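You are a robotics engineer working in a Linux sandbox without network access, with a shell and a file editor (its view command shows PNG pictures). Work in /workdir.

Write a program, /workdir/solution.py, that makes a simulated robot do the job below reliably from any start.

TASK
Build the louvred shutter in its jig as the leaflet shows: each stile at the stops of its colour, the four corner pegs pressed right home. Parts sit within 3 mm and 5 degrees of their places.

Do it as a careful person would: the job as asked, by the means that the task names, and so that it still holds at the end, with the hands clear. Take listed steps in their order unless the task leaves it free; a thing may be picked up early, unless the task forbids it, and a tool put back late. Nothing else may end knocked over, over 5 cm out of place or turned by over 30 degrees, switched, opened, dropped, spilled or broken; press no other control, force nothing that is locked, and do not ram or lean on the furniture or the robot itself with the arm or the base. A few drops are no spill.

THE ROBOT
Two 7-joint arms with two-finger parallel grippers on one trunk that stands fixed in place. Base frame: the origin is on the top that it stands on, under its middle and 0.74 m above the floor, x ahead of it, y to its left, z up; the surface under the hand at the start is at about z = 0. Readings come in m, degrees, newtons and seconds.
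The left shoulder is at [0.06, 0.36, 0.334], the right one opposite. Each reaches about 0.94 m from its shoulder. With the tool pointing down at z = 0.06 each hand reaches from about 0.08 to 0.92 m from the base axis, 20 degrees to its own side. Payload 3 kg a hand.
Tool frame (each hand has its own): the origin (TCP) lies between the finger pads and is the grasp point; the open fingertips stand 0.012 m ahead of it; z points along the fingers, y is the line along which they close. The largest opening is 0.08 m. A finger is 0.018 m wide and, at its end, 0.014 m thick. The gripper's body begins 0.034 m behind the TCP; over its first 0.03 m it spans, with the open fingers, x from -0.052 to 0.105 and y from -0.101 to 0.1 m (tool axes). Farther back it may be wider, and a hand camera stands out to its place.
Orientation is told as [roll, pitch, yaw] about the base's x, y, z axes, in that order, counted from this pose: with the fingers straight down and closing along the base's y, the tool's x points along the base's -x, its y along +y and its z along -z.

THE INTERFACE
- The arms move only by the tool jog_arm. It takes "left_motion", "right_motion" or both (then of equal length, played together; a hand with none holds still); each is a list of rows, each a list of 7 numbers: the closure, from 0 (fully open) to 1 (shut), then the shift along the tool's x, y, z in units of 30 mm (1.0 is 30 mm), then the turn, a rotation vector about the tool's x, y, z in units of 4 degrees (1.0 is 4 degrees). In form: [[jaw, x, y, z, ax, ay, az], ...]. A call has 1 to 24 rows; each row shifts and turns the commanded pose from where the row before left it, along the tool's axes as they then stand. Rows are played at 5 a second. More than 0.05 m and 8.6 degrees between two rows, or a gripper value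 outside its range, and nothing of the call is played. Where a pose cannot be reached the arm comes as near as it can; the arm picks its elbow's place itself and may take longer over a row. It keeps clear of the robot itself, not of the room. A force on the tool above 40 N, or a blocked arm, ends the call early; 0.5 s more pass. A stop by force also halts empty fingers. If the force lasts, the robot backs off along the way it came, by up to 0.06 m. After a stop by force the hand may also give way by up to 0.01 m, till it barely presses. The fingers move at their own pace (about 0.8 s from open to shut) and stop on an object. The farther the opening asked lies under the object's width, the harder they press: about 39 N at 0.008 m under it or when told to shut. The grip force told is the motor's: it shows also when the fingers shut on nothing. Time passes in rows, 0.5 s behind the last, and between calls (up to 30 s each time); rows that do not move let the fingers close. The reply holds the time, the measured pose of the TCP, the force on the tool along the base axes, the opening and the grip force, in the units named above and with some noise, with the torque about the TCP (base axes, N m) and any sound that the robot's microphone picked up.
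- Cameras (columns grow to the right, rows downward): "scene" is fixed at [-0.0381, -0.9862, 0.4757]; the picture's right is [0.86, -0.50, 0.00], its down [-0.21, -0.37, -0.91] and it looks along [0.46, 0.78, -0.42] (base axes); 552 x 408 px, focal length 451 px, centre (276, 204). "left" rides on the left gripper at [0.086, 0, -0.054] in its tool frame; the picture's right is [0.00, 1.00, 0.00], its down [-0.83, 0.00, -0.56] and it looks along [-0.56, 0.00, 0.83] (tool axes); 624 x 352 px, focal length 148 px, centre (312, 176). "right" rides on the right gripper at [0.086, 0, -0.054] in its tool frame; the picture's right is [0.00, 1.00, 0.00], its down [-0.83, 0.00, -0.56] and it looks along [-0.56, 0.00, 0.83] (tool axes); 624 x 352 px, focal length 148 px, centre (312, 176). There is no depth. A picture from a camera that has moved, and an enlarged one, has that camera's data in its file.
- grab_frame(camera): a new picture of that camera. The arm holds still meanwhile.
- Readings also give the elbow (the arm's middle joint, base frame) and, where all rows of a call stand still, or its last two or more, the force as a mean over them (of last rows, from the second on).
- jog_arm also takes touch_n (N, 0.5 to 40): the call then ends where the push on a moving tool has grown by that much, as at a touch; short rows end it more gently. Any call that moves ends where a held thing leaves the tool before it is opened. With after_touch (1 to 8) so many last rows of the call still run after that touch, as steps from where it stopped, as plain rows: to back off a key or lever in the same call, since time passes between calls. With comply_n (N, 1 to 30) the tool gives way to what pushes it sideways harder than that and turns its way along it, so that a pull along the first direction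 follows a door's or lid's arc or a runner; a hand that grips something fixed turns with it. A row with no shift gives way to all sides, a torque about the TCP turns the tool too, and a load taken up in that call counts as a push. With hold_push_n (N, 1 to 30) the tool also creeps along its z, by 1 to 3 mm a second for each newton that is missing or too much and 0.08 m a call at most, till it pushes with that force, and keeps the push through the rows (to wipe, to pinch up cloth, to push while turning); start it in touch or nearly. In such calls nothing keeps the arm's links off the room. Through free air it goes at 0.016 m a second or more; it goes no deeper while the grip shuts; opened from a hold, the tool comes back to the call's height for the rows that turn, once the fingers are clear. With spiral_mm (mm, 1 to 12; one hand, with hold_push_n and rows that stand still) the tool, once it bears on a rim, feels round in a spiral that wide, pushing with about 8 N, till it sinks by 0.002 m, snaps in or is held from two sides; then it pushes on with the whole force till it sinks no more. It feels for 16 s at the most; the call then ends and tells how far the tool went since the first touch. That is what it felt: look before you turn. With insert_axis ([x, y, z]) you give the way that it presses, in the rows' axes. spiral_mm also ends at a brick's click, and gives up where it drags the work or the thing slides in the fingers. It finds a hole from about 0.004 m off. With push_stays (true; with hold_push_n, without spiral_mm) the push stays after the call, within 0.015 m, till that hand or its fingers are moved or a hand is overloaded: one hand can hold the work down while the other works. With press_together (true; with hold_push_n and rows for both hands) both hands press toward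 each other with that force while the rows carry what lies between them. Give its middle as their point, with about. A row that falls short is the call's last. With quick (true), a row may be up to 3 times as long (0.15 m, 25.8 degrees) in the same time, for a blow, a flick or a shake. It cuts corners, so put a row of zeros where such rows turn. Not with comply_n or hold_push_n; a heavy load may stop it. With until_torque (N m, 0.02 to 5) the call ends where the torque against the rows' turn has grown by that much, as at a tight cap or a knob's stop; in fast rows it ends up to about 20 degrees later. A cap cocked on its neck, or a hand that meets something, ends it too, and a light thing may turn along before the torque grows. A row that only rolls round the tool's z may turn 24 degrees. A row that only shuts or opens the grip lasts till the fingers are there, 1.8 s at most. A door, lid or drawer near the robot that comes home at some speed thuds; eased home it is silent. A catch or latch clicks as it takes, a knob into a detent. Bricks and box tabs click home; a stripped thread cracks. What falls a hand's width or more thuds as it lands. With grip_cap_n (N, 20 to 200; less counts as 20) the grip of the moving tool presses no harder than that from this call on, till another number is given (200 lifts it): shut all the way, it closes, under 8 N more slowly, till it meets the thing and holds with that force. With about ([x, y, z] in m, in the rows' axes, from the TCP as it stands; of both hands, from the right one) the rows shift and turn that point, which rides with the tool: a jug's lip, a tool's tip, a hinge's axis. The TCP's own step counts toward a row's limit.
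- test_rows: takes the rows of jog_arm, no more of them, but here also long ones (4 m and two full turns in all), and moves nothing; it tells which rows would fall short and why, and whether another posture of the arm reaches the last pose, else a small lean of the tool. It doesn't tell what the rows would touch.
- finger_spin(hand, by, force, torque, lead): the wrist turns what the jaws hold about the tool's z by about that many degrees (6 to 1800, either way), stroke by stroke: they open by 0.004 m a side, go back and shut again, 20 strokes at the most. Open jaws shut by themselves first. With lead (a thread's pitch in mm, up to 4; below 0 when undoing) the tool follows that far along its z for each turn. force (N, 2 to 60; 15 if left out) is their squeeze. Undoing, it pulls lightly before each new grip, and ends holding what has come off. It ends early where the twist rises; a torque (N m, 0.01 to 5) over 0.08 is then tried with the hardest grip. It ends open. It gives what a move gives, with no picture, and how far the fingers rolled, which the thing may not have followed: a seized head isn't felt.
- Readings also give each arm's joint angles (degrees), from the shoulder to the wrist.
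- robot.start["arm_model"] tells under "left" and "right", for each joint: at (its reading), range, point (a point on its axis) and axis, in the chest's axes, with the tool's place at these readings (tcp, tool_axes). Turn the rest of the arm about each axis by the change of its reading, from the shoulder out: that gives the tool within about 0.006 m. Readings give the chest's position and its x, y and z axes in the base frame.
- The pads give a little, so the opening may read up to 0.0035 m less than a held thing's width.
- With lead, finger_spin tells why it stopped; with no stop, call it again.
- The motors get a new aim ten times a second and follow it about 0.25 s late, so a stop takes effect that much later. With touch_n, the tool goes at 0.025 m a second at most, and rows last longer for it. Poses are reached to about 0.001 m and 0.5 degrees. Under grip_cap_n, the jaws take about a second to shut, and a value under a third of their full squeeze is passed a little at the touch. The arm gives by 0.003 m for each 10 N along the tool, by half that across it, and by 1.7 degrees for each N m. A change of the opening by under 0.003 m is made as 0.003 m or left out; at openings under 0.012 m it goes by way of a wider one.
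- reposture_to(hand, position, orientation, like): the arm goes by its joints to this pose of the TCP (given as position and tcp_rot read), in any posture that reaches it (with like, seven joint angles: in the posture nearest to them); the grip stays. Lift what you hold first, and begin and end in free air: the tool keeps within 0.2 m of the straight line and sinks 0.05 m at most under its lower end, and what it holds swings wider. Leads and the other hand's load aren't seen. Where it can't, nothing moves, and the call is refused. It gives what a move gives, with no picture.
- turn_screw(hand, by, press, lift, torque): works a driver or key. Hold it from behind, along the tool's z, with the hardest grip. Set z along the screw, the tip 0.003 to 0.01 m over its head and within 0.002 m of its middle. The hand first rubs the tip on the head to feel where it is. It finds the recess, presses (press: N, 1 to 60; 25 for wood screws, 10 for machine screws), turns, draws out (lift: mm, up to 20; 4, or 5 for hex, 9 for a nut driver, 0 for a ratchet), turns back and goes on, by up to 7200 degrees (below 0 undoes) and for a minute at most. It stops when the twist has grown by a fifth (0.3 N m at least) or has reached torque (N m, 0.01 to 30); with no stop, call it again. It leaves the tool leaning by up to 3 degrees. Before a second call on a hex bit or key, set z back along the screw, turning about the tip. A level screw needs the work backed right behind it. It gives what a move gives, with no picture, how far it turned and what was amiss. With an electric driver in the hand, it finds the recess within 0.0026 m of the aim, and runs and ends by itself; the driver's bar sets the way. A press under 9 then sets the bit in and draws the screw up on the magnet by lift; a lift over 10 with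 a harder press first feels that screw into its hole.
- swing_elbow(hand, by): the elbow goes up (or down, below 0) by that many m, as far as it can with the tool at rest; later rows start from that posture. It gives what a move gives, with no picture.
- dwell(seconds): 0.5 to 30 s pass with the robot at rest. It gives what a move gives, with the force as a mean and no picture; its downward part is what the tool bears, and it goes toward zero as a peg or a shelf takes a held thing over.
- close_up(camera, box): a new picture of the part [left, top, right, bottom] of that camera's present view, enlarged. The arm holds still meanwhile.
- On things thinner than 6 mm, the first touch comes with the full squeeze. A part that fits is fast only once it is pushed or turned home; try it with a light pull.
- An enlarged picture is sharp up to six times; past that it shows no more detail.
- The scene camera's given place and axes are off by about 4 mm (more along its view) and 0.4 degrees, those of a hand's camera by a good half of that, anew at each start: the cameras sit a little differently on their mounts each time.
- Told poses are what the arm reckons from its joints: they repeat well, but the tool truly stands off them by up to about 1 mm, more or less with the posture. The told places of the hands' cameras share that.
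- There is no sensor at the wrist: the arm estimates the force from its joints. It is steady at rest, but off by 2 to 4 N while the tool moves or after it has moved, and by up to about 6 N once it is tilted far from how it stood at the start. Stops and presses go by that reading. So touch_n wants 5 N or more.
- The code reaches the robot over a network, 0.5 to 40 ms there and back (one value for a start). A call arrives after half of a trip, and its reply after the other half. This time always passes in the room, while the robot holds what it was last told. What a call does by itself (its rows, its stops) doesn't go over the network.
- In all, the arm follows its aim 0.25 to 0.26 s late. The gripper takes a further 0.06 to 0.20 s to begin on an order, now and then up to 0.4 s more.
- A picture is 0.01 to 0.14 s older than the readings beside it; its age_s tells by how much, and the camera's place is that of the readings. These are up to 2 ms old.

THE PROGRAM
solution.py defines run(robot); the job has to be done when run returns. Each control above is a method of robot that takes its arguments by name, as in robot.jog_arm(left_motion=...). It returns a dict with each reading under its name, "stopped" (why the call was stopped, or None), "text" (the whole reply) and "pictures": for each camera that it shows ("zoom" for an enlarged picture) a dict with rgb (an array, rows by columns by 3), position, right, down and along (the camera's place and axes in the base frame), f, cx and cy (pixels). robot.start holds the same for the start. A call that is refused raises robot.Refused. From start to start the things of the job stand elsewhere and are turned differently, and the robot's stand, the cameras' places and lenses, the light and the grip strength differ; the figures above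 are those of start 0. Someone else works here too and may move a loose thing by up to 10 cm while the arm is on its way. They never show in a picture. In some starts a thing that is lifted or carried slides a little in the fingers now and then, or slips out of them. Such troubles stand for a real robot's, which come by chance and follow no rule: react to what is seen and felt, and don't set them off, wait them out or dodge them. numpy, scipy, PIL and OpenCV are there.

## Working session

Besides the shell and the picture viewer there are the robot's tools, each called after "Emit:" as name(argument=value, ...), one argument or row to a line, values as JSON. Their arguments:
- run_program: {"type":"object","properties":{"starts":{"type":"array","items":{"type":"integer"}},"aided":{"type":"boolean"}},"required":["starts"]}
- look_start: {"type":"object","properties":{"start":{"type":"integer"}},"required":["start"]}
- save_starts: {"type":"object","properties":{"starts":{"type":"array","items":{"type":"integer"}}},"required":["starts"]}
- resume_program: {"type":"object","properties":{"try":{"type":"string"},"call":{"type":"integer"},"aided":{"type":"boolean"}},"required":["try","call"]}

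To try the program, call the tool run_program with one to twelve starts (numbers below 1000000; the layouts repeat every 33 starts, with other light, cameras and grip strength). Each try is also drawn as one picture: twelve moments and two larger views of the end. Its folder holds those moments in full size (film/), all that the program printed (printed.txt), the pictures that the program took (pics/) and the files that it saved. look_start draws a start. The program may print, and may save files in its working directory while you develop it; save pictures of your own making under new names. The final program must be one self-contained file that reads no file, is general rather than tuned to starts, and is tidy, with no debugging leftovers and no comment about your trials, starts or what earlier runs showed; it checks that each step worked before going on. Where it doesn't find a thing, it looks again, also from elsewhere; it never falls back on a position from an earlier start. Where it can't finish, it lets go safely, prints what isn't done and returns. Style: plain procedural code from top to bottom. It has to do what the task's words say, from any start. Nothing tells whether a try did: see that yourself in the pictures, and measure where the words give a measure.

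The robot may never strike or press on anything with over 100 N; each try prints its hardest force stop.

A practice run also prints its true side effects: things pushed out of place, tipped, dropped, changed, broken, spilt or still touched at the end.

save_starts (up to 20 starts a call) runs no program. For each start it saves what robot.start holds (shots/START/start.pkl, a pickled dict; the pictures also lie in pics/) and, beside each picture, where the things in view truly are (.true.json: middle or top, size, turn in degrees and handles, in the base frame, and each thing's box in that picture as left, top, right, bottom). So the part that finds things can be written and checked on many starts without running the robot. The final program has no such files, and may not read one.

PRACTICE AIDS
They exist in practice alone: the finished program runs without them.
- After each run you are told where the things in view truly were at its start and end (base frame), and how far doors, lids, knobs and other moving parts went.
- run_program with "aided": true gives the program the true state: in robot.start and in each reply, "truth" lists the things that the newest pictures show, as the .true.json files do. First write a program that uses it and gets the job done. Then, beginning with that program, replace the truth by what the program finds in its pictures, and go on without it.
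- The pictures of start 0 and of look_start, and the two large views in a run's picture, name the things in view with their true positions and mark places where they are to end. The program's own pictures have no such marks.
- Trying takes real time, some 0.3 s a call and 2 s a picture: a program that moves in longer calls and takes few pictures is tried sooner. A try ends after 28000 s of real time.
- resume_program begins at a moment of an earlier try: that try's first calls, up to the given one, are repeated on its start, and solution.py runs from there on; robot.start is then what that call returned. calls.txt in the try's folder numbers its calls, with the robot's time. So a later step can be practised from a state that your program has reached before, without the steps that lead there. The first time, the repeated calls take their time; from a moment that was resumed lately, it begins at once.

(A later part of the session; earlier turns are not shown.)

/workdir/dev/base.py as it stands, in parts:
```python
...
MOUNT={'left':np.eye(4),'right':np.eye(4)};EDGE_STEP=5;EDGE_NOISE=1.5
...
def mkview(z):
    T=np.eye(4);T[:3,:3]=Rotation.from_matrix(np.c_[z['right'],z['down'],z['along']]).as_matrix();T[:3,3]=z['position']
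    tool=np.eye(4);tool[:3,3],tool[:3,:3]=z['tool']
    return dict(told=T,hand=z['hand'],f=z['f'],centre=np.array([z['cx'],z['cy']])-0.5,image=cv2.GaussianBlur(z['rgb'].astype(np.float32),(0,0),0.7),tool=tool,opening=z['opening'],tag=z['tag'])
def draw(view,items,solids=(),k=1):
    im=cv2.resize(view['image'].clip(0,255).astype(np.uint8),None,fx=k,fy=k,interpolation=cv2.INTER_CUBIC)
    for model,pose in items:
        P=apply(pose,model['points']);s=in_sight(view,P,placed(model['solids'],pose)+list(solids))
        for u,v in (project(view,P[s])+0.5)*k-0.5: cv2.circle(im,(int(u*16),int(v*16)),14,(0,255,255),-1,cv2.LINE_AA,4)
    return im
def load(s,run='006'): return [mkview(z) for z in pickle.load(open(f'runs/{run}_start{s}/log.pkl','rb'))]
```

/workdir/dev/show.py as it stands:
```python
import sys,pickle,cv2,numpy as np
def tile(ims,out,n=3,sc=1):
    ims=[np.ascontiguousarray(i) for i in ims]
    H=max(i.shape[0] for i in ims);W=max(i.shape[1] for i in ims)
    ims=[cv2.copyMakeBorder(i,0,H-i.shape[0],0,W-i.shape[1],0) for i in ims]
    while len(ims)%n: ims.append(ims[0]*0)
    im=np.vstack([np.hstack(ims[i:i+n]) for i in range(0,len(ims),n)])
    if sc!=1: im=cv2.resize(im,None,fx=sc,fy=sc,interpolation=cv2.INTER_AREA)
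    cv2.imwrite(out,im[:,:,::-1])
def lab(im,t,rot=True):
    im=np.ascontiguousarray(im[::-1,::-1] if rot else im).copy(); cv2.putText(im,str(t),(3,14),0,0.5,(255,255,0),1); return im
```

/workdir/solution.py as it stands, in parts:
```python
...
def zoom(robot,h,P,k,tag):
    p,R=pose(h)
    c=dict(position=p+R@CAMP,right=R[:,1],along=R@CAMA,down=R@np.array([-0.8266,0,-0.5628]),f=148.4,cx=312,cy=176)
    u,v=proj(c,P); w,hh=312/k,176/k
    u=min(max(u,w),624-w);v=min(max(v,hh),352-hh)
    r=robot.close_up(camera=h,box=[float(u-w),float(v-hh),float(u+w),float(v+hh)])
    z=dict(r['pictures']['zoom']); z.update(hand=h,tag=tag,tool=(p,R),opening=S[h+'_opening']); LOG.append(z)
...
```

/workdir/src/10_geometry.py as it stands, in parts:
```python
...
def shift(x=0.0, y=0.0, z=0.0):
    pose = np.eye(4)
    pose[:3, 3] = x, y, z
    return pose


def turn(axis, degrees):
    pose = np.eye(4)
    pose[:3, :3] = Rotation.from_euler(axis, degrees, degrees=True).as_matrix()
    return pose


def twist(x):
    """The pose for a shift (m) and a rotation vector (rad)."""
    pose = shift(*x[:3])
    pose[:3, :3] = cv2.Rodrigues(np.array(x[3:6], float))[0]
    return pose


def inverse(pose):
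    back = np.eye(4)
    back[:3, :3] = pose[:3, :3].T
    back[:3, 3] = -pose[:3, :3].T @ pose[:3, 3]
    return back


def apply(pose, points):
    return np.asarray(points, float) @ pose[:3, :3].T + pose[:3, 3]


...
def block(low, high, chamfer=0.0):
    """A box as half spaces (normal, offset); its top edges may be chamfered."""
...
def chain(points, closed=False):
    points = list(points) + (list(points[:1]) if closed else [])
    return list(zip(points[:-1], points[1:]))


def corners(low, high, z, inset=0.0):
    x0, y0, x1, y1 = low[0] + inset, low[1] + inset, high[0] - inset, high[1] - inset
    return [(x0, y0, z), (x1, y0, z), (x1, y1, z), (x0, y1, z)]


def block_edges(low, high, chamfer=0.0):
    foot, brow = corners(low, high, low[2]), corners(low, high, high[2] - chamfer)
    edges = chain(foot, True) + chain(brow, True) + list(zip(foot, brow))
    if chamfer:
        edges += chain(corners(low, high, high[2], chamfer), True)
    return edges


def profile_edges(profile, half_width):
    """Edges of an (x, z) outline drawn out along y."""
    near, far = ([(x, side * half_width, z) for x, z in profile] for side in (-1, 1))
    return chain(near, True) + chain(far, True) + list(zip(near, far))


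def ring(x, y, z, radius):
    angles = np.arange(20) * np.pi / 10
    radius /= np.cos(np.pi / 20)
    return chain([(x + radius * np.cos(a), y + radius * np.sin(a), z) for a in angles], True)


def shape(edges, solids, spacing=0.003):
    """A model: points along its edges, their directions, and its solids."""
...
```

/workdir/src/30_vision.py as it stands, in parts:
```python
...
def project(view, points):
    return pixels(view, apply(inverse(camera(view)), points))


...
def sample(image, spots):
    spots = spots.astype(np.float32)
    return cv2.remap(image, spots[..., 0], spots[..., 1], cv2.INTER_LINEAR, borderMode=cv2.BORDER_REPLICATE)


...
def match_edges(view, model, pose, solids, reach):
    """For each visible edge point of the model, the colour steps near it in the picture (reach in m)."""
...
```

View /workdir/v/a.png

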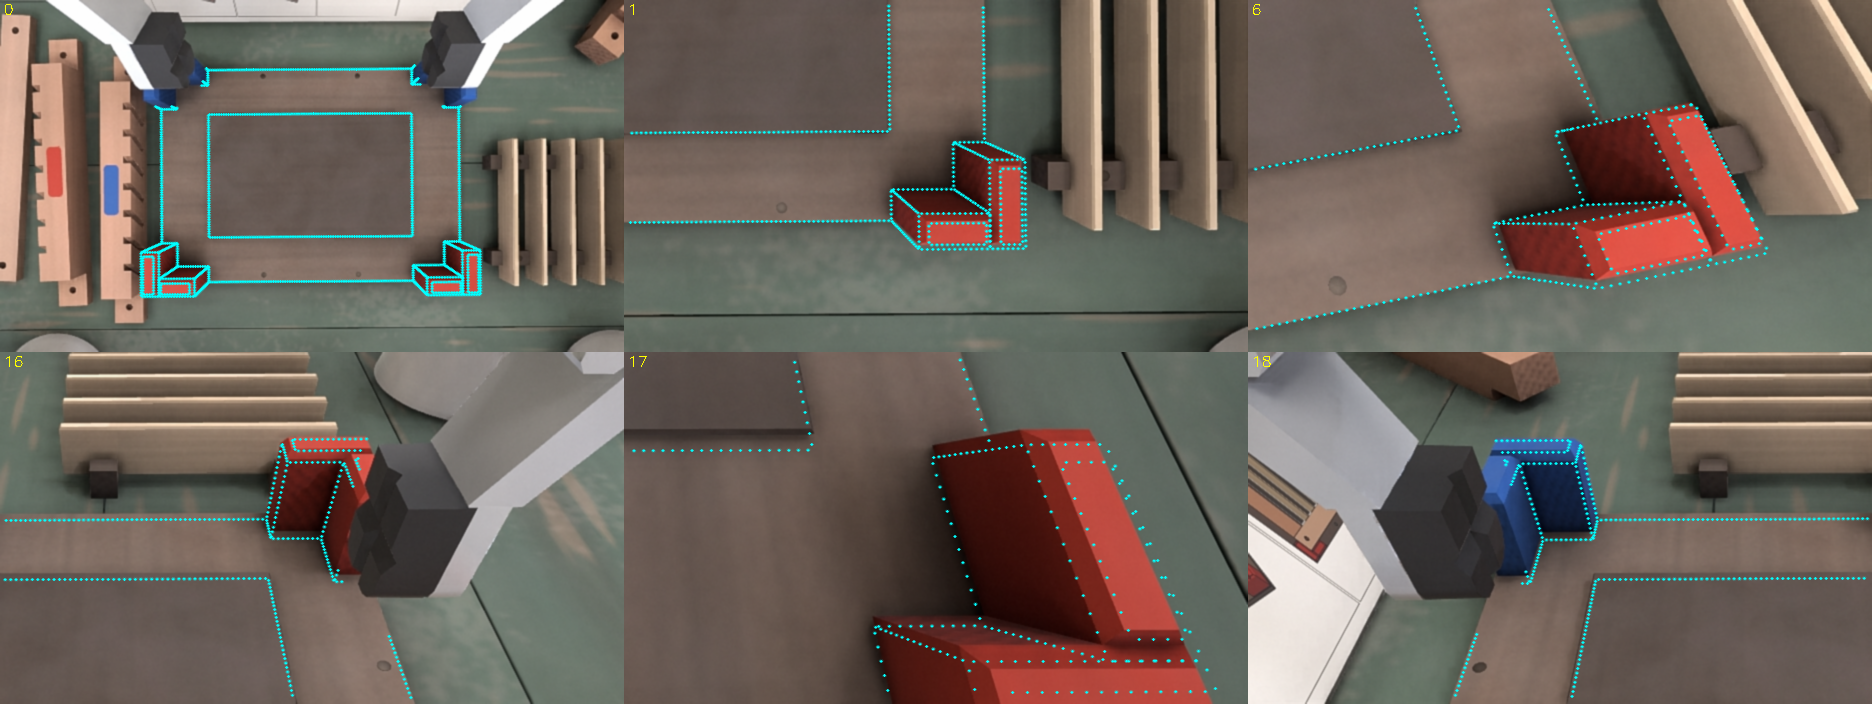

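```bash
cd /workdir; cat > dev/bundle.py <<'E'
def fixed_shape(fn,d,ref):
    edges,solids=fn(d);E=np.array(edges,float)
    P=E[ref['numbers'],0]+(E[ref['numbers'],1]-E[ref['numbers'],0])*ref['frac'][:,None]
    return dict(ref,points=P,solids=solids)
def refshape(fn,d,sp):
    m=shape(*fn(d),sp);E=np.array(fn(d)[0],float)[m['numbers']]
    m['frac']=np.linalg.norm(m['points']-E[:,0],axis=1)/np.linalg.norm(E[:,1]-E[:,0],axis=1);return m
def bundle(V,fn,D,T,reaches,mount=True,dsig=5.,psig=(.01,.01,1e-6,1e-6,1e-6,.05),vsig=(3e-4,5e-4),sp=0.003,lens=False):
    D=np.array(D,float);nd=len(D);ref=refshape(fn,D,sp)
    tags=sorted({(v['hand'],v['tag']) for v in V});M0={h:MOUNT[h].copy() for h in MOUNT}
    spread=np.r_[np.ones(nd)*dsig,psig,np.tile([.003]*3+[.006]*3,2)*(1 if mount else 1e-4),np.tile([vsig[0]]*3+[vsig[1]]*3,len(tags)),[.02,.02,1,1] if lens else [1e-7]*4]
    x=np.zeros(len(spread));told=[v['told'].copy() for v in V]
    def idx(v):
        a=nd+6+6*(v['hand']=='right');b=nd+18+6*tags.index((v['hand'],v['tag']))
        return a,b
    def pix(x,v,t0,P):
        a,b=idx(v);L=apply(inverse(t0@twist(x[b:b+6])@M0[v['hand']]@twist(x[a:a+6]))@T@twist(x[nd:nd+6]),P)
        q=L[:,:2]/L[:,2:];q=q*(1+x[-4]+x[-3]*(q**2).sum(1,keepdims=True));return q*v['f']+v['centre']+x[-2:]
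    for reach in reaches:
        m=fixed_shape(fn,D+x[:nd],ref);key={tuple(p):i for i,p in enumerate(m['points'])}
        for i,h in enumerate(('left','right')): MOUNT[h]=M0[h]@twist(x[nd+6+6*i:nd+12+6*i])
        ms=[]
        for v,t0 in zip(V,told):
            v['told']=t0@twist(x[idx(v)[1]:][:6]);k=match_edges(v,m,T@twist(x[nd:nd+6]),[],reach)
            if k: k['i']=[key[tuple(p)] for p in k['points']];k['t0']=t0;ms.append(k)
        for nar in (1,.6,.4):
            Ps=[fixed_shape(fn,D+x[:nd]+1e-2*u,ref)['points'] for u in np.eye(nd)];P=fixed_shape(fn,D+x[:nd],ref)['points']
            N=np.diag(1/spread**2);g=-x/spread**2;es=[]
            for k in ms:
                v=k['view'];f=lambda x,P:(pix(x,v,k['t0'],P[k['i']])*k['across']).sum(1)
                e0=f(x,P);err=e0[:,None]-k['targets'];soft=np.maximum(nar*reach*k['scale'],.7)[:,None]
                w=k['weight']/(1+(err/soft)**2)**2;c=w.argmax(1)[:,None];e=np.take_along_axis(err,c,1)[:,0];w=np.take_along_axis(w,c,1)[:,0]
                a,b=idx(v);cols=list(range(nd+6))+list(range(a,a+6))+list(range(b,b+6))+list(range(len(x)-4,len(x)))
                J=np.array([(f(x,Ps[j])-e0)/1e-2 if j<nd else (f(x+1e-6*np.eye(1,len(x),j)[0],P)-e0)/1e-6 for j in cols])
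                N[np.ix_(cols,cols)]+=(J*w)@J.T;g[cols]-=J@(w*e);es.append(e)
            x=x+np.linalg.solve(N,g)
    es=np.abs(np.concatenate(es));print('  median err %.2f  inl %.2f n %d'%(np.median(es[es<3]),(es<1).mean(),len(es)),'lens',x[-4:]*[100,100,1,1])
    for i,h in enumerate(('left','right')): MOUNT[h]=M0[h]@twist(x[nd+6+6*i:nd+12+6*i])
    return D+x[:nd],T@twist(x[nd:nd+6]),dict(zip(tags,x[nd+18:-4].reshape(-1,6)))
def six(T): return np.r_[T[:3,3]*1000,Rotation.from_matrix(T[:3,:3]).as_rotvec(degrees=True)]
E
cat > dev/jig1.py <<'E'
exec(open('dev/base.py').read());exec(open('dev/bundle.py').read())
def jig(d):
    a,b,z0,c,e,z1,ui,vi,l1,l2,z2,ch,uo,vo,cv=np.array(d)/1000
    edges=block_edges((-a,-b,0),(a,b,z0))+chain(corners((-c,-e),(c,e),z1),True)
    solids=[block((-a,-b,0),(a,b,z0)),block((-c,-e,0),(c,e,z1))]
    for sx in (-1,1):
        for sy in (-1,1):
            for p,q in (((l1,vi,z0),(uo,vo,z2)),((ui,l2,z0),(uo,vi,z2))):
                p,q=np.array(p)*[sx,sy,1],np.array(q)*[sx,sy,1]
                lo,hi=np.minimum(p,q),np.maximum(p,q)
                edges+=block_edges(lo,hi-[0,0,cv])+chain(corners(lo,hi,z2,ch),True);solids.append(block(lo,hi,max(ch,cv)))
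    return edges,solids
out={}
for s in (0,1,16):
    for h in MOUNT: MOUNT[h]=np.eye(4)
    V=[v for v in load(s) if v['tag'].startswith('jig')]
    D,T,_=bundle(V,jig,[136,191,8,78,129,12,116,171,86,131,58,4,136,191,4],shift(0.335,0.03),[.008,.005,.003,.002],vsig=(1e-6,1e-6),psig=(.01,.01,.002,.002,.002,.05))
    D,T,dv=bundle(V,jig,D,T,[.002,.001,.001],psig=(.01,.01,.002,.002,.002,.05),lens=True)
    print(s,D,six(T),'\n',six(MOUNT['left']),six(MOUNT['right']))
    print(np.std([x*np.r_[[1000]*3,[57.3]*3] for x in dv.values()],0))
    out[s]=dict(MOUNT)
    if s==0:
        m=shape(*jig(D));tile([lab(draw(V[i],[(m,T)]),i) for i in (7,1,6,16,17,29)],'v/a.png',3)
pickle.dump(out,open('dev/mounts.pkl','wb'))
E
time python3 dev/jig1.py
```

```text
  median err 0.37  inl 0.81 n 33728 lens [ 0.  0.  0. -0.]
  median err 0.18  inl 0.86 n 32813 lens [0.05 0.01 0.01 0.03]
0 [134.39 189.26   8.15  77.07 125.61  13.22 115.26 170.21  84.84 129.8   55.12   2.97 132.78 187.77   4.24] [335.27  30.39   4.07   0.08  -0.05   0.02] 
 [-0.47 -1.38  0.81 -0.1  -0.12  0.27] [-0.6   1.48  1.63  0.01  0.3   0.02]
[0.24 0.18 0.14 0.02 0.02 0.01]
  median err 0.44  inl 0.77 n 33205 lens [ 0.  0. -0. -0.]
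  median err 0.22  inl 0.87 n 32657 lens [ 0.09  0.09 -0.03  0.01]
1 [134.93 189.98  14.01  78.5  126.21  19.24 115.75 170.9   85.2  130.34  61.13   2.98 133.35 188.5    4.26] [334.63  29.12  -1.95  -0.05   0.14   0.11] 
 [-2.08  0.01 -1.5  -0.05  0.21 -0.28] [-2.17 -0.75 -1.93  0.19  0.   -0.04]
[0.29 0.22 0.17 0.06 0.02 0.04]
  median err 0.25  inl 0.87 n 33169 lens [-0.  0.  0. -0.]
  median err 0.17  inl 0.89 n 32291 lens [ 0.02  0.05 -0.01 -0.02]
16 [134.58 189.53  16.01  78.76 127.22  19.84 115.39 170.36  84.94 129.91  63.13   2.97 132.93 187.92   4.24] [335.2   30.24  -4.51   0.02  -0.04  -0.08] 
 [-2.4  -1.18 -5.91  0.07  0.11 -0.21] [ 1.36 -0.64 -4.52  0.05  0.38 -0.12]
[0.15 0.12 0.13 0.01 0.01 0.01]
real	1m26.909s
user	2m27.437s
sys	0m0.797s
```

View /workdir/v/a.png

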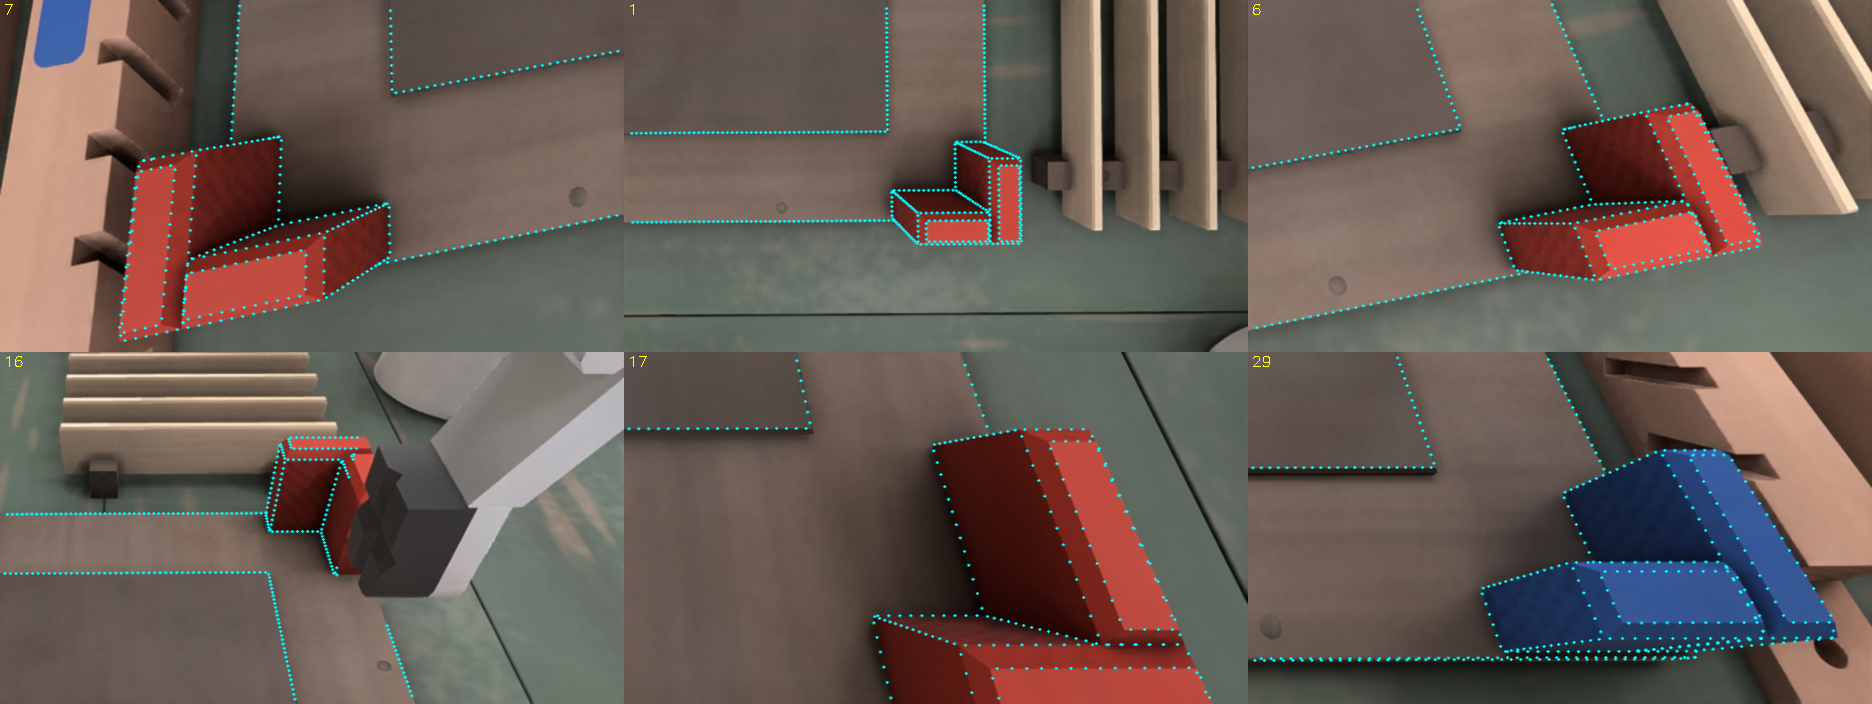

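```bash
cd /workdir; cat > dev/jig2.py <<'E'
exec(open('dev/base.py').read());exec(open('dev/bundle.py').read())
def jig(d):
    a,b,c,e,z1,ui,vi,z2,ch,uo,vo,cv,ut,vt,c2,e2=np.array(d)/1000
    z0=.012;l1=.085;l2=.130
    edges=block_edges((-a,-b,0),(a,b,z0))[4:]+chain(corners((-c,-e),(c,e),z1),True)+chain(corners((-c2,-e2),(c2,e2),z0),True)
    solids=[block((-a,-b,0),(a,b,z0)),block((-c,-e,0),(c,e,z1))]
    for sx in (-1,1):
        for sy in (-1,1):
            for p,q,r in (((l1,vi,z0),(uo,vo,z2),(ut,vt)),((ui,l2,z0),(uo,vi,z2),(ut,vi-ch))):
                ee=block_edges(p,np.array(q)-[0,0,cv])+chain(corners((p[0]+ch,p[1]+ch),r,z2),True)
                edges+=list(np.array(ee)*[sx,sy,1])
                p,q=np.array(p)*[sx,sy,1],np.array(q)*[sx,sy,1]
                solids.append(block(np.minimum(p,q),np.maximum(p,q),max(ch,cv)))
    return edges,solids
out=pickle.load(open('dev/mounts.pkl','rb'))
for s in (0,1,16):
    MOUNT.update(out[s])
    V=[v for v in load(s) if v['tag'].startswith('jig') and v['f']>400]
    D,T,dv=bundle(V,jig,[134.6,189.6,76,126,17,115.5,170.5,59,3,134.5,189.5,4.2,130,185,78.5,129],shift(0.335,0.03),[.003,.002,.001,.001],psig=(.01,.01,.0003,.001,.001,.05),sp=0.005)
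    print(s,D,six(T),'\n',six(MOUNT['left']),six(MOUNT['right']))
    print(np.std([x*np.r_[[1000]*3,[57.3]*3] for x in dv.values()],0))
    out[s]=dict(MOUNT)
    if s==0:
        m=shape(*jig(D));A=load(0);tile([lab(draw(v,[(m,T)],k=2),0) for v in (V[23],V[13])]+[lab(draw(v,[],k=2),0) for v in (V[23],V[13])],'v/a.png',2,0.7)
pickle.dump(out,open('dev/mounts.pkl','wb'))
E
export OMP_NUM_THREADS=1 OPENBLAS_NUM_THREADS=1; time python3 dev/jig2.py
```

```text
  median err 0.19  inl 0.88 n 10770 lens [ 0.  0.  0. -0.]
0 [134.67 189.6   77.22 125.81  17.06 115.44 170.48  59.11   2.97 133.01 188.27   4.22 129.98 185.06  78.45 128.51] [335.27  30.4    0.07   0.07  -0.05   0.01] 
 [-0.46 -1.41  0.6  -0.1  -0.12  0.28] [-0.61  1.44  1.42  0.01  0.3   0.03]
[0.23 0.18 0.14 0.02 0.02 0.01]
  median err 0.21  inl 0.87 n 10701 lens [0. 0. 0. 0.]
1 [134.65 189.57  77.22 125.82  17.04 115.45 170.47  59.05   2.99 133.02 188.23   4.21 130.01 185.08  78.46 128.48] [334.63  29.12   0.01  -0.05   0.14   0.1 ] 
 [-2.09  0.08 -0.45 -0.04  0.22 -0.26] [-2.13 -0.75 -0.86  0.19 -0.   -0.03]
[0.29 0.23 0.18 0.05 0.02 0.04]
  median err 0.18  inl 0.88 n 10475 lens [-0.  0.  0.  0.]
16 [134.68 189.68  77.22 125.8   17.13 115.46 170.49  59.16   2.98 133.04 188.13   4.22 130.01 185.08  78.44 128.43] [335.22  30.22  -0.22   0.02  -0.04  -0.09] 
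 [-2.37 -1.11 -6.25  0.07  0.1  -0.2 ] [ 1.34 -0.58 -4.87  0.04  0.38 -0.11]
[0.14 0.12 0.14 0.01 0.01 0.01]
real	0m18.725s
user	0m17.648s
sys	0m1.059s
```

View /workdir/v/a.png

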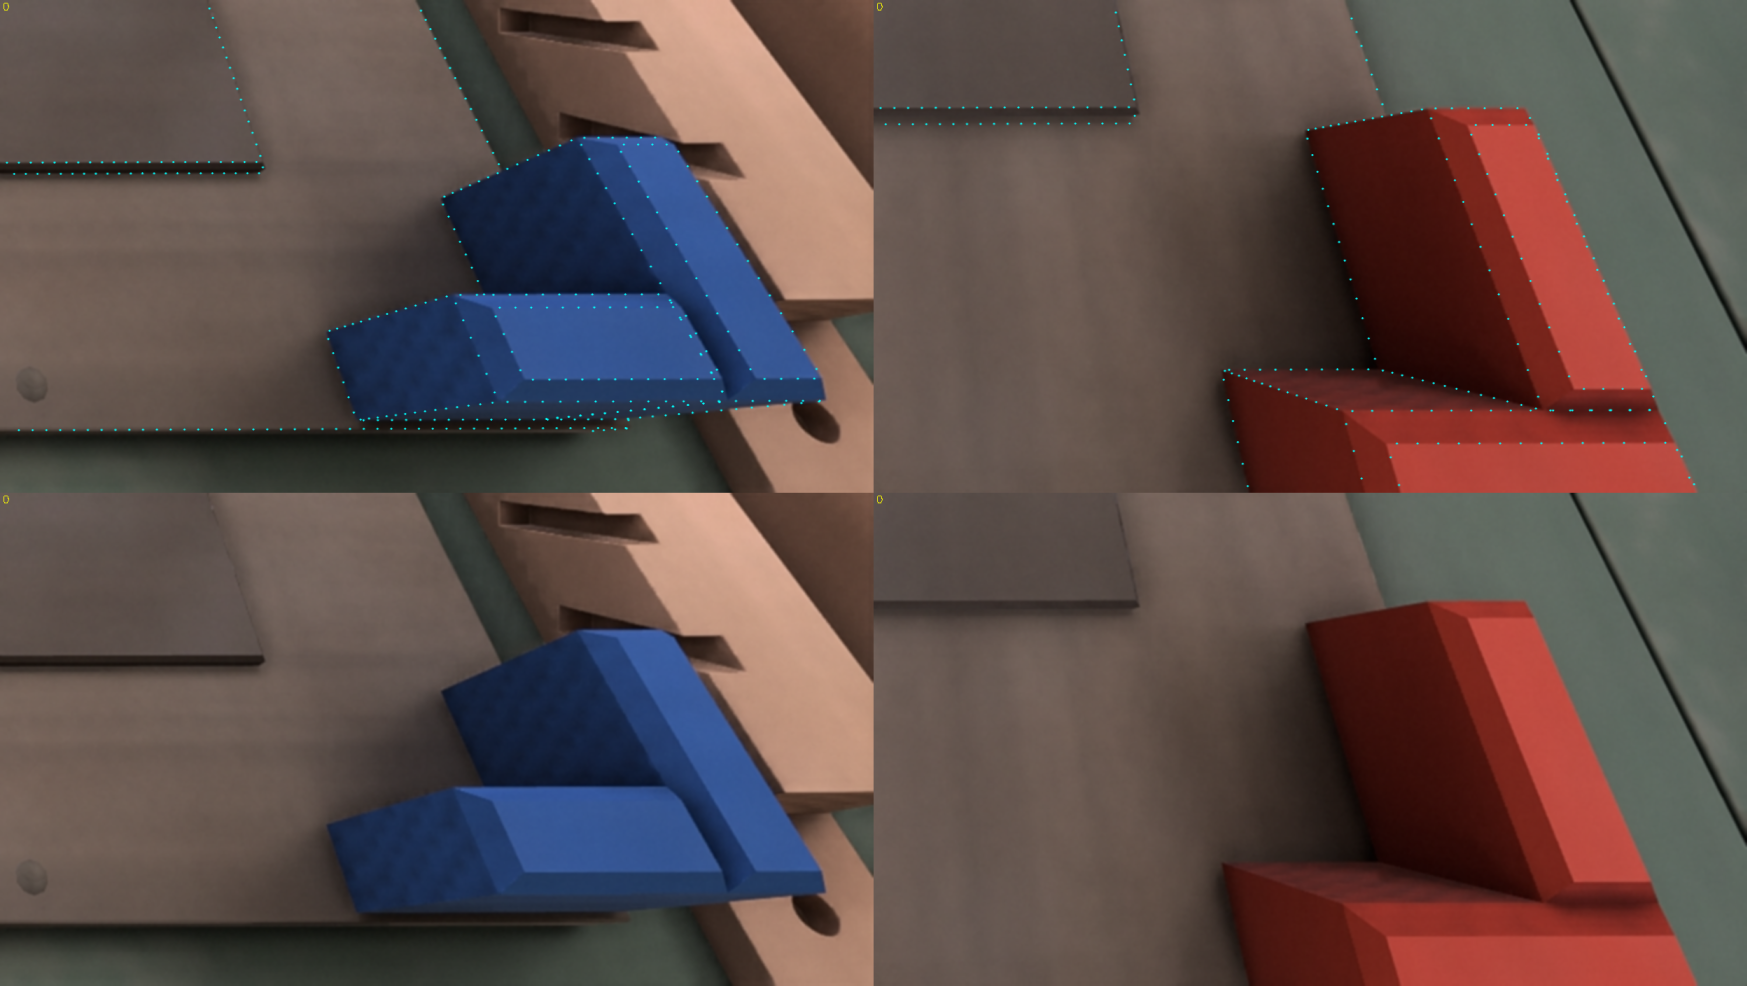

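```bash
cd /workdir; cat > dev/parts1.py <<'E'
exec(open('dev/base.py').read());exec(open('dev/bundle.py').read())
def stile(side):
  def f(d):
    L,W,zl,zt,st,hx,hr,g0,gp,gw,gd,ang,gl,ll,la,lb=np.array(d)/1000
    e=profile_edges([(-L,0),(L,0),(L,zl),(st,zl),(st,zt),(-st,zt),(-st,zl),(-L,zl)],W)
    e+=ring(hx,0,zl,hr)+ring(-hx,0,zl,hr)
    a=np.radians(ang*1000);dn=np.array([-np.sin(a),0,-np.cos(a)])
    for i in range(-3,4):
        x=g0+gp*i
        e+=chain([np.array([x-gw/2,side*W,zt])+dn*.022,(x-gw/2,side*W,zt),(x-gw/2,side*(W-gd),zt),(x+gw/2,side*(W-gd),zt),(x+gw/2,side*W,zt),np.array([x+gw/2,side*W,zt])+dn*.028])
        c=np.array([x,side*W,zt])+dn*gl;n=np.array([np.cos(a),0,-np.sin(a)])*.003
        e+=[(c-n,c+n)]
    e+=[((-.025,side*y,zt),(.025,side*y,zt)) for y in (la,lb)]+[((x,side*(la+.005),zt),(x,side*(lb-.005),zt)) for x in (-ll,ll)]
    return e,[block((-L,-W,0),(L,W,zl)),block((-st,-W,0),(st,W,zt))]
  return f
def cover(d):
    L,W,z,hx,hr=np.array(d)/1000
    return block_edges((-L,-W,0),(L,W,z))+ring(hx,0,z,hr)+ring(-hx,0,z,hr),[block((-L,-W,0),(L,W,z))]
def rail(d):
    L,W,z0,z1,z2,st,hx,hr=np.array(d)/1000
    pr=[(st,0),(st,z0),(L,z0),(L,z1),(st,z1),(st,z2)];pr+=[(-x,z) for x,z in pr[::-1]]
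    return profile_edges(pr,W)+ring(hx,0,z1,hr)+ring(-hx,0,z1,hr),[block((-L,-W,z0),(L,W,z1)),block((-st,-W,0),(st,W,z2))]
def slat(d):
    L,W,z0,z1,c,cv,ce=np.array(d)/1000
    return block_edges((-L,-W,z0),(L,W,z1-cv))+chain(corners((-L+ce,-W+c),(L-ce,W-c),z1),True),[block((-L,-W,z0),(L,W,z1),max(c,cv,ce))]
MOUNT.update(pickle.load(open('dev/mounts.pkl','rb'))[0])
A=[v for v in load(0) if v['tag'].startswith('parts')]
import glob
for i,fn in enumerate(sorted(glob.glob('runs/005_start0/pics/*zoom.png'))):
    z={k:np.array(v) for k,v in json.load(open(fn[:-3]+'json')).items()};z['rgb']=cv2.imread(fn)[:,:,::-1]
    R=np.c_[z['right'],z['down'],z['along']]@np.array([[0,1,0],[-.827,0,-.562],[-.562,0,.827]])
    z.update(hand='left' if i<15 else 'right',tag=str(np.round(z['position'],2)),tool=(z['position']-R@[.085,0,-.0545],R),opening=.08)
    A.append(mkview(z))
ims=[]
def do(name,h,fn,D,T,show,re=(.003,.002,.001,.001),fmin=0):
    V=[dict(v) for v in A if v['hand']==h and v['f']>fmin]
    D,T,dv=bundle(V,fn,D,T,re,mount=False,psig=(.01,.01,.0001,.001,.001,.05),sp=0.002)
    print(name,D,six(T));m=shape(*fn(D),0.002)
    for i in show: ims.append(lab(draw(V[i],[(m,T)]),name))
S0=[170,18,10,35,130,150,4.4,5,34,9,9,40,32,32,-13,6]
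do('blue','left',stile(-1),S0,shift(.318,.262)@turn('z',.3),(13,20))
do('red','left',stile(1),S0,shift(.340,.339)@turn('z',2),(15,24,25,26))
do('cover','left',cover,[170,18,10,150,4.4],shift(.372,.414)@turn('z',-3),(18,))
do('rail','right',rail,[115,20,10,35,45,79,97,4.4],shift(.251,-.56)@turn('z',4),(-2,-6))
do('slat','right',slat,[87,3,9,38,1,1.4,1],shift(.29,-.417),(-1,-5,-12),(.001,.0005,.0005),800)
tile(ims,'v/a.png',3)
E
export OMP_NUM_THREADS=1 OPENBLAS_NUM_THREADS=1; time python3 dev/parts1.py
```

```text
  median err 0.15  inl 0.82 n 11149 lens [-0.  0.  0. -0.]
blue [170.25  18.     9.51  34.64 129.81 150.31   4.28   3.9   32.17   8.     9.01  35.67  32.56  30.05 -13.97   3.93] [318.42 262.44   0.03   0.1   -0.04   0.25]
  median err 0.15  inl 0.82 n 10891 lens [ 0. -0.  0.  0.]
red [170.32  18.     9.56  34.68 129.86 150.38   4.27   3.78  32.68   7.86   9.02  38.38  32.91  30.09 -13.99   3.92] [340.38 339.72   0.02   0.08  -0.03   2.31]
  median err 0.10  inl 0.89 n 5027 lens [ 0. -0. -0. -0.]
cover [170.4   18.     9.52 150.46   4.55] [372.35 414.94   0.04   0.05  -0.    -3.04]
  median err 0.11  inl 0.94 n 4760 lens [-0.  0.  0. -0.]
rail [114.84  19.92  10.    34.7   44.71  78.45  96.95   4.58] [ 250.75 -559.59   -0.05   -0.02    0.02    3.72]
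  median err 0.12  inl 0.86 n 1142 lens [ 0.  0.  0. -0.]
slat [86.95  3.05  9.42 38.43  1.03  1.4   1.03] [ 289.3  -417.23    0.      0.04    0.04   -0.08]Traceback (most recent call last):
  File "/workdir/dev/parts1.py", line 45, in <module>
    do('slat','right',slat,[87,3,9,38,1,1.4,1],shift(.29,-.417),(-1,-5,-12),(.001,.0005,.0005),800)
    ~~^^^^^^^^^^^^^^^^^^^^^^^^^^^^^^^^^^^^^^^^^^^^^^^^^^^^^^^^^^^^^^^^^^^^^^^^^^^^^^^^^^^^^^^^^^^^^
  File "/workdir/dev/parts1.py", line 39, in do
    for i in show: ims.append(lab(draw(V[i],[(m,T)]),name))
                                       ~^^^
IndexError: list index out of range

real	0m15.840s
user	0m15.507s
sys	0m0.312s
```

View /workdir/v/a.png

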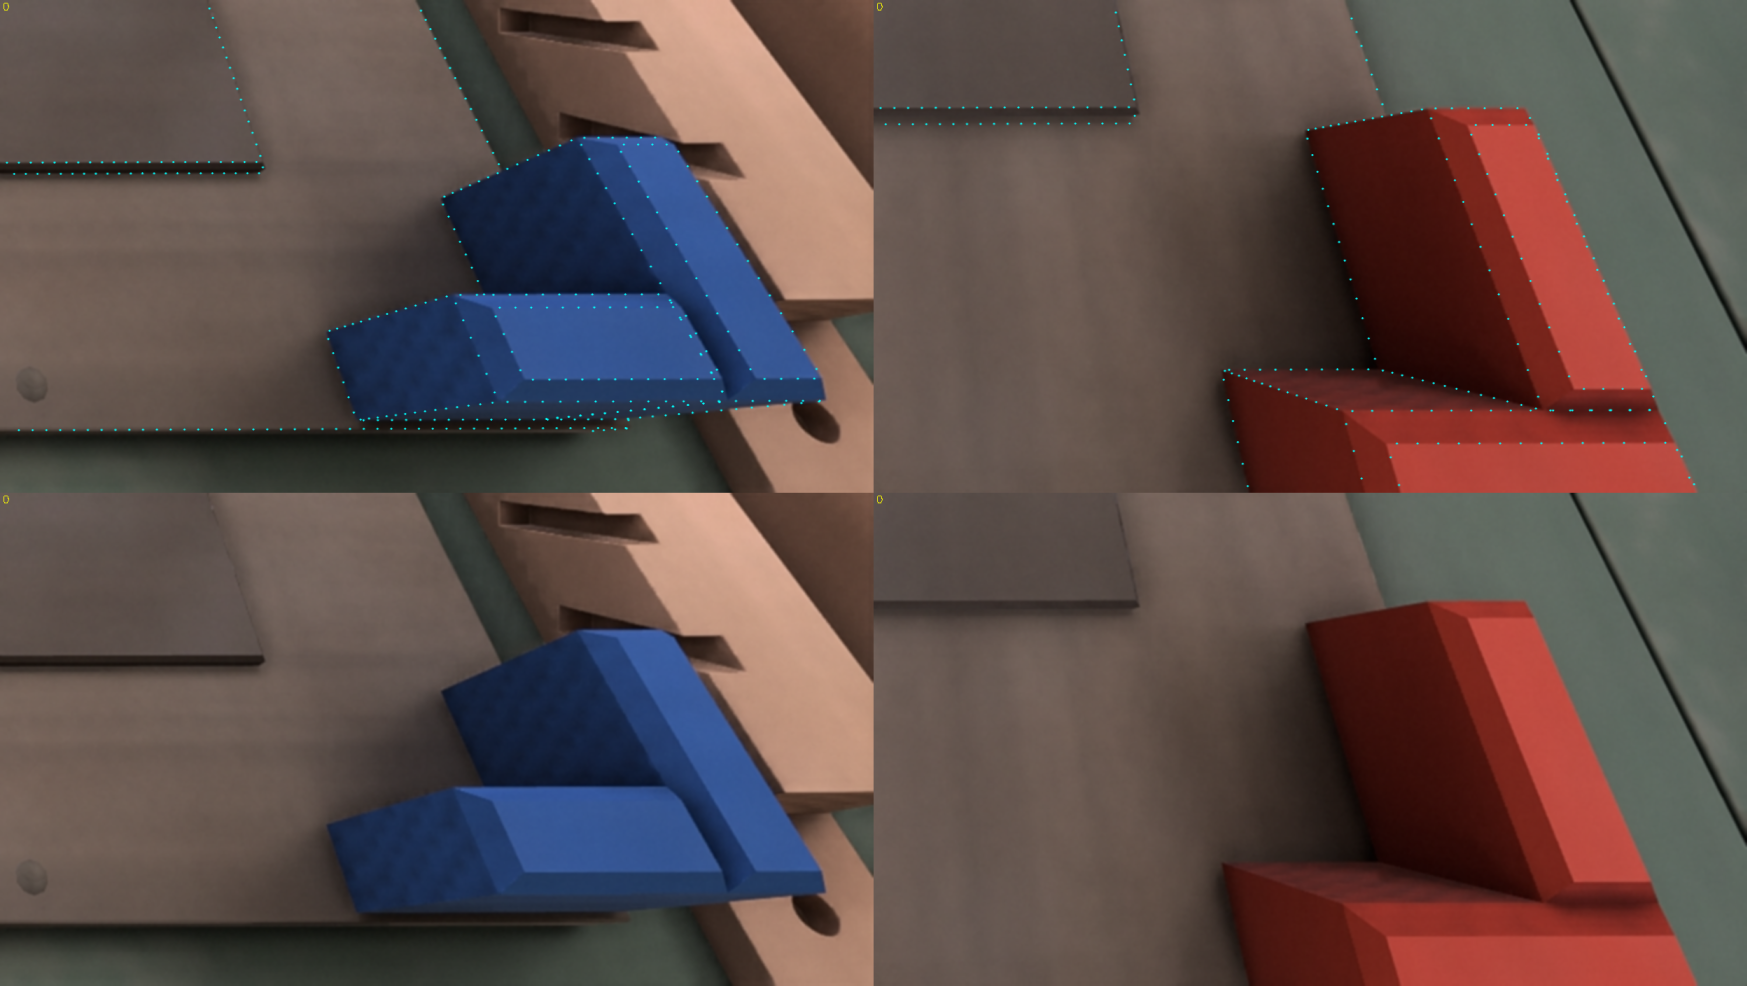

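```bash
cd /workdir; python3 - <<'E'
s=open('dev/parts1.py').read()
s=s[:s.index("S0=")]+'''
S0=[170,18,10,35,129.5,150,4.3,8,32,9,9,35,33,30,-14,4]
def side(v,T,y):
    xs,zs=np.meshgrid(np.arange(-.14,.14,.00015),np.arange(.04,-.003,-.00015))
    im=sample(v['image'],project(v,apply(T,np.stack([xs,xs*0+y,zs],-1)))).clip(0,255).astype(np.uint8)
    for x in range(-130,131,10): cv2.line(im,(int((x+140)/.15),0),(int((x+140)/.15),25 if x%50==0 else 12),(0,255,255),1)
    return im
do('blue','left',stile(-1),S0,shift(.318,.262)@turn('z',.3),(13,20))
do('red','left',stile(1),S0,shift(.340,.339)@turn('z',2),(24,))
V=[v for v in A if v['hand']=='left']
o=[side(V[i],shift(.3404,.3397)@turn('z',2.31),.018) for i in (23,24)]
tile([np.hstack(ims)]+o,'v/a.png',1)
'''
open('dev/parts2.py','w').write(s)
E
export OMP_NUM_THREADS=1 OPENBLAS_NUM_THREADS=1; rm v/a.png; python3 dev/parts2.py
```

```text
  median err 0.14  inl 0.78 n 11162 lens [-0. -0.  0. -0.]
blue [170.25  18.     9.51  34.64 129.81 150.31   4.28   5.42  31.79   6.92   9.04  37.15  33.23  30.05 -13.98   3.93] [318.43 262.43   0.03   0.11  -0.04   0.25]
  median err 0.13  inl 0.91 n 10903 lens [ 0. -0. -0.  0.]
red [170.33  18.     9.56  34.68 129.86 150.39   4.27   3.99  32.06   8.6    9.03  34.96  32.79  30.09 -13.99   3.93] [340.38 339.71   0.02   0.07  -0.03   2.31]
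```

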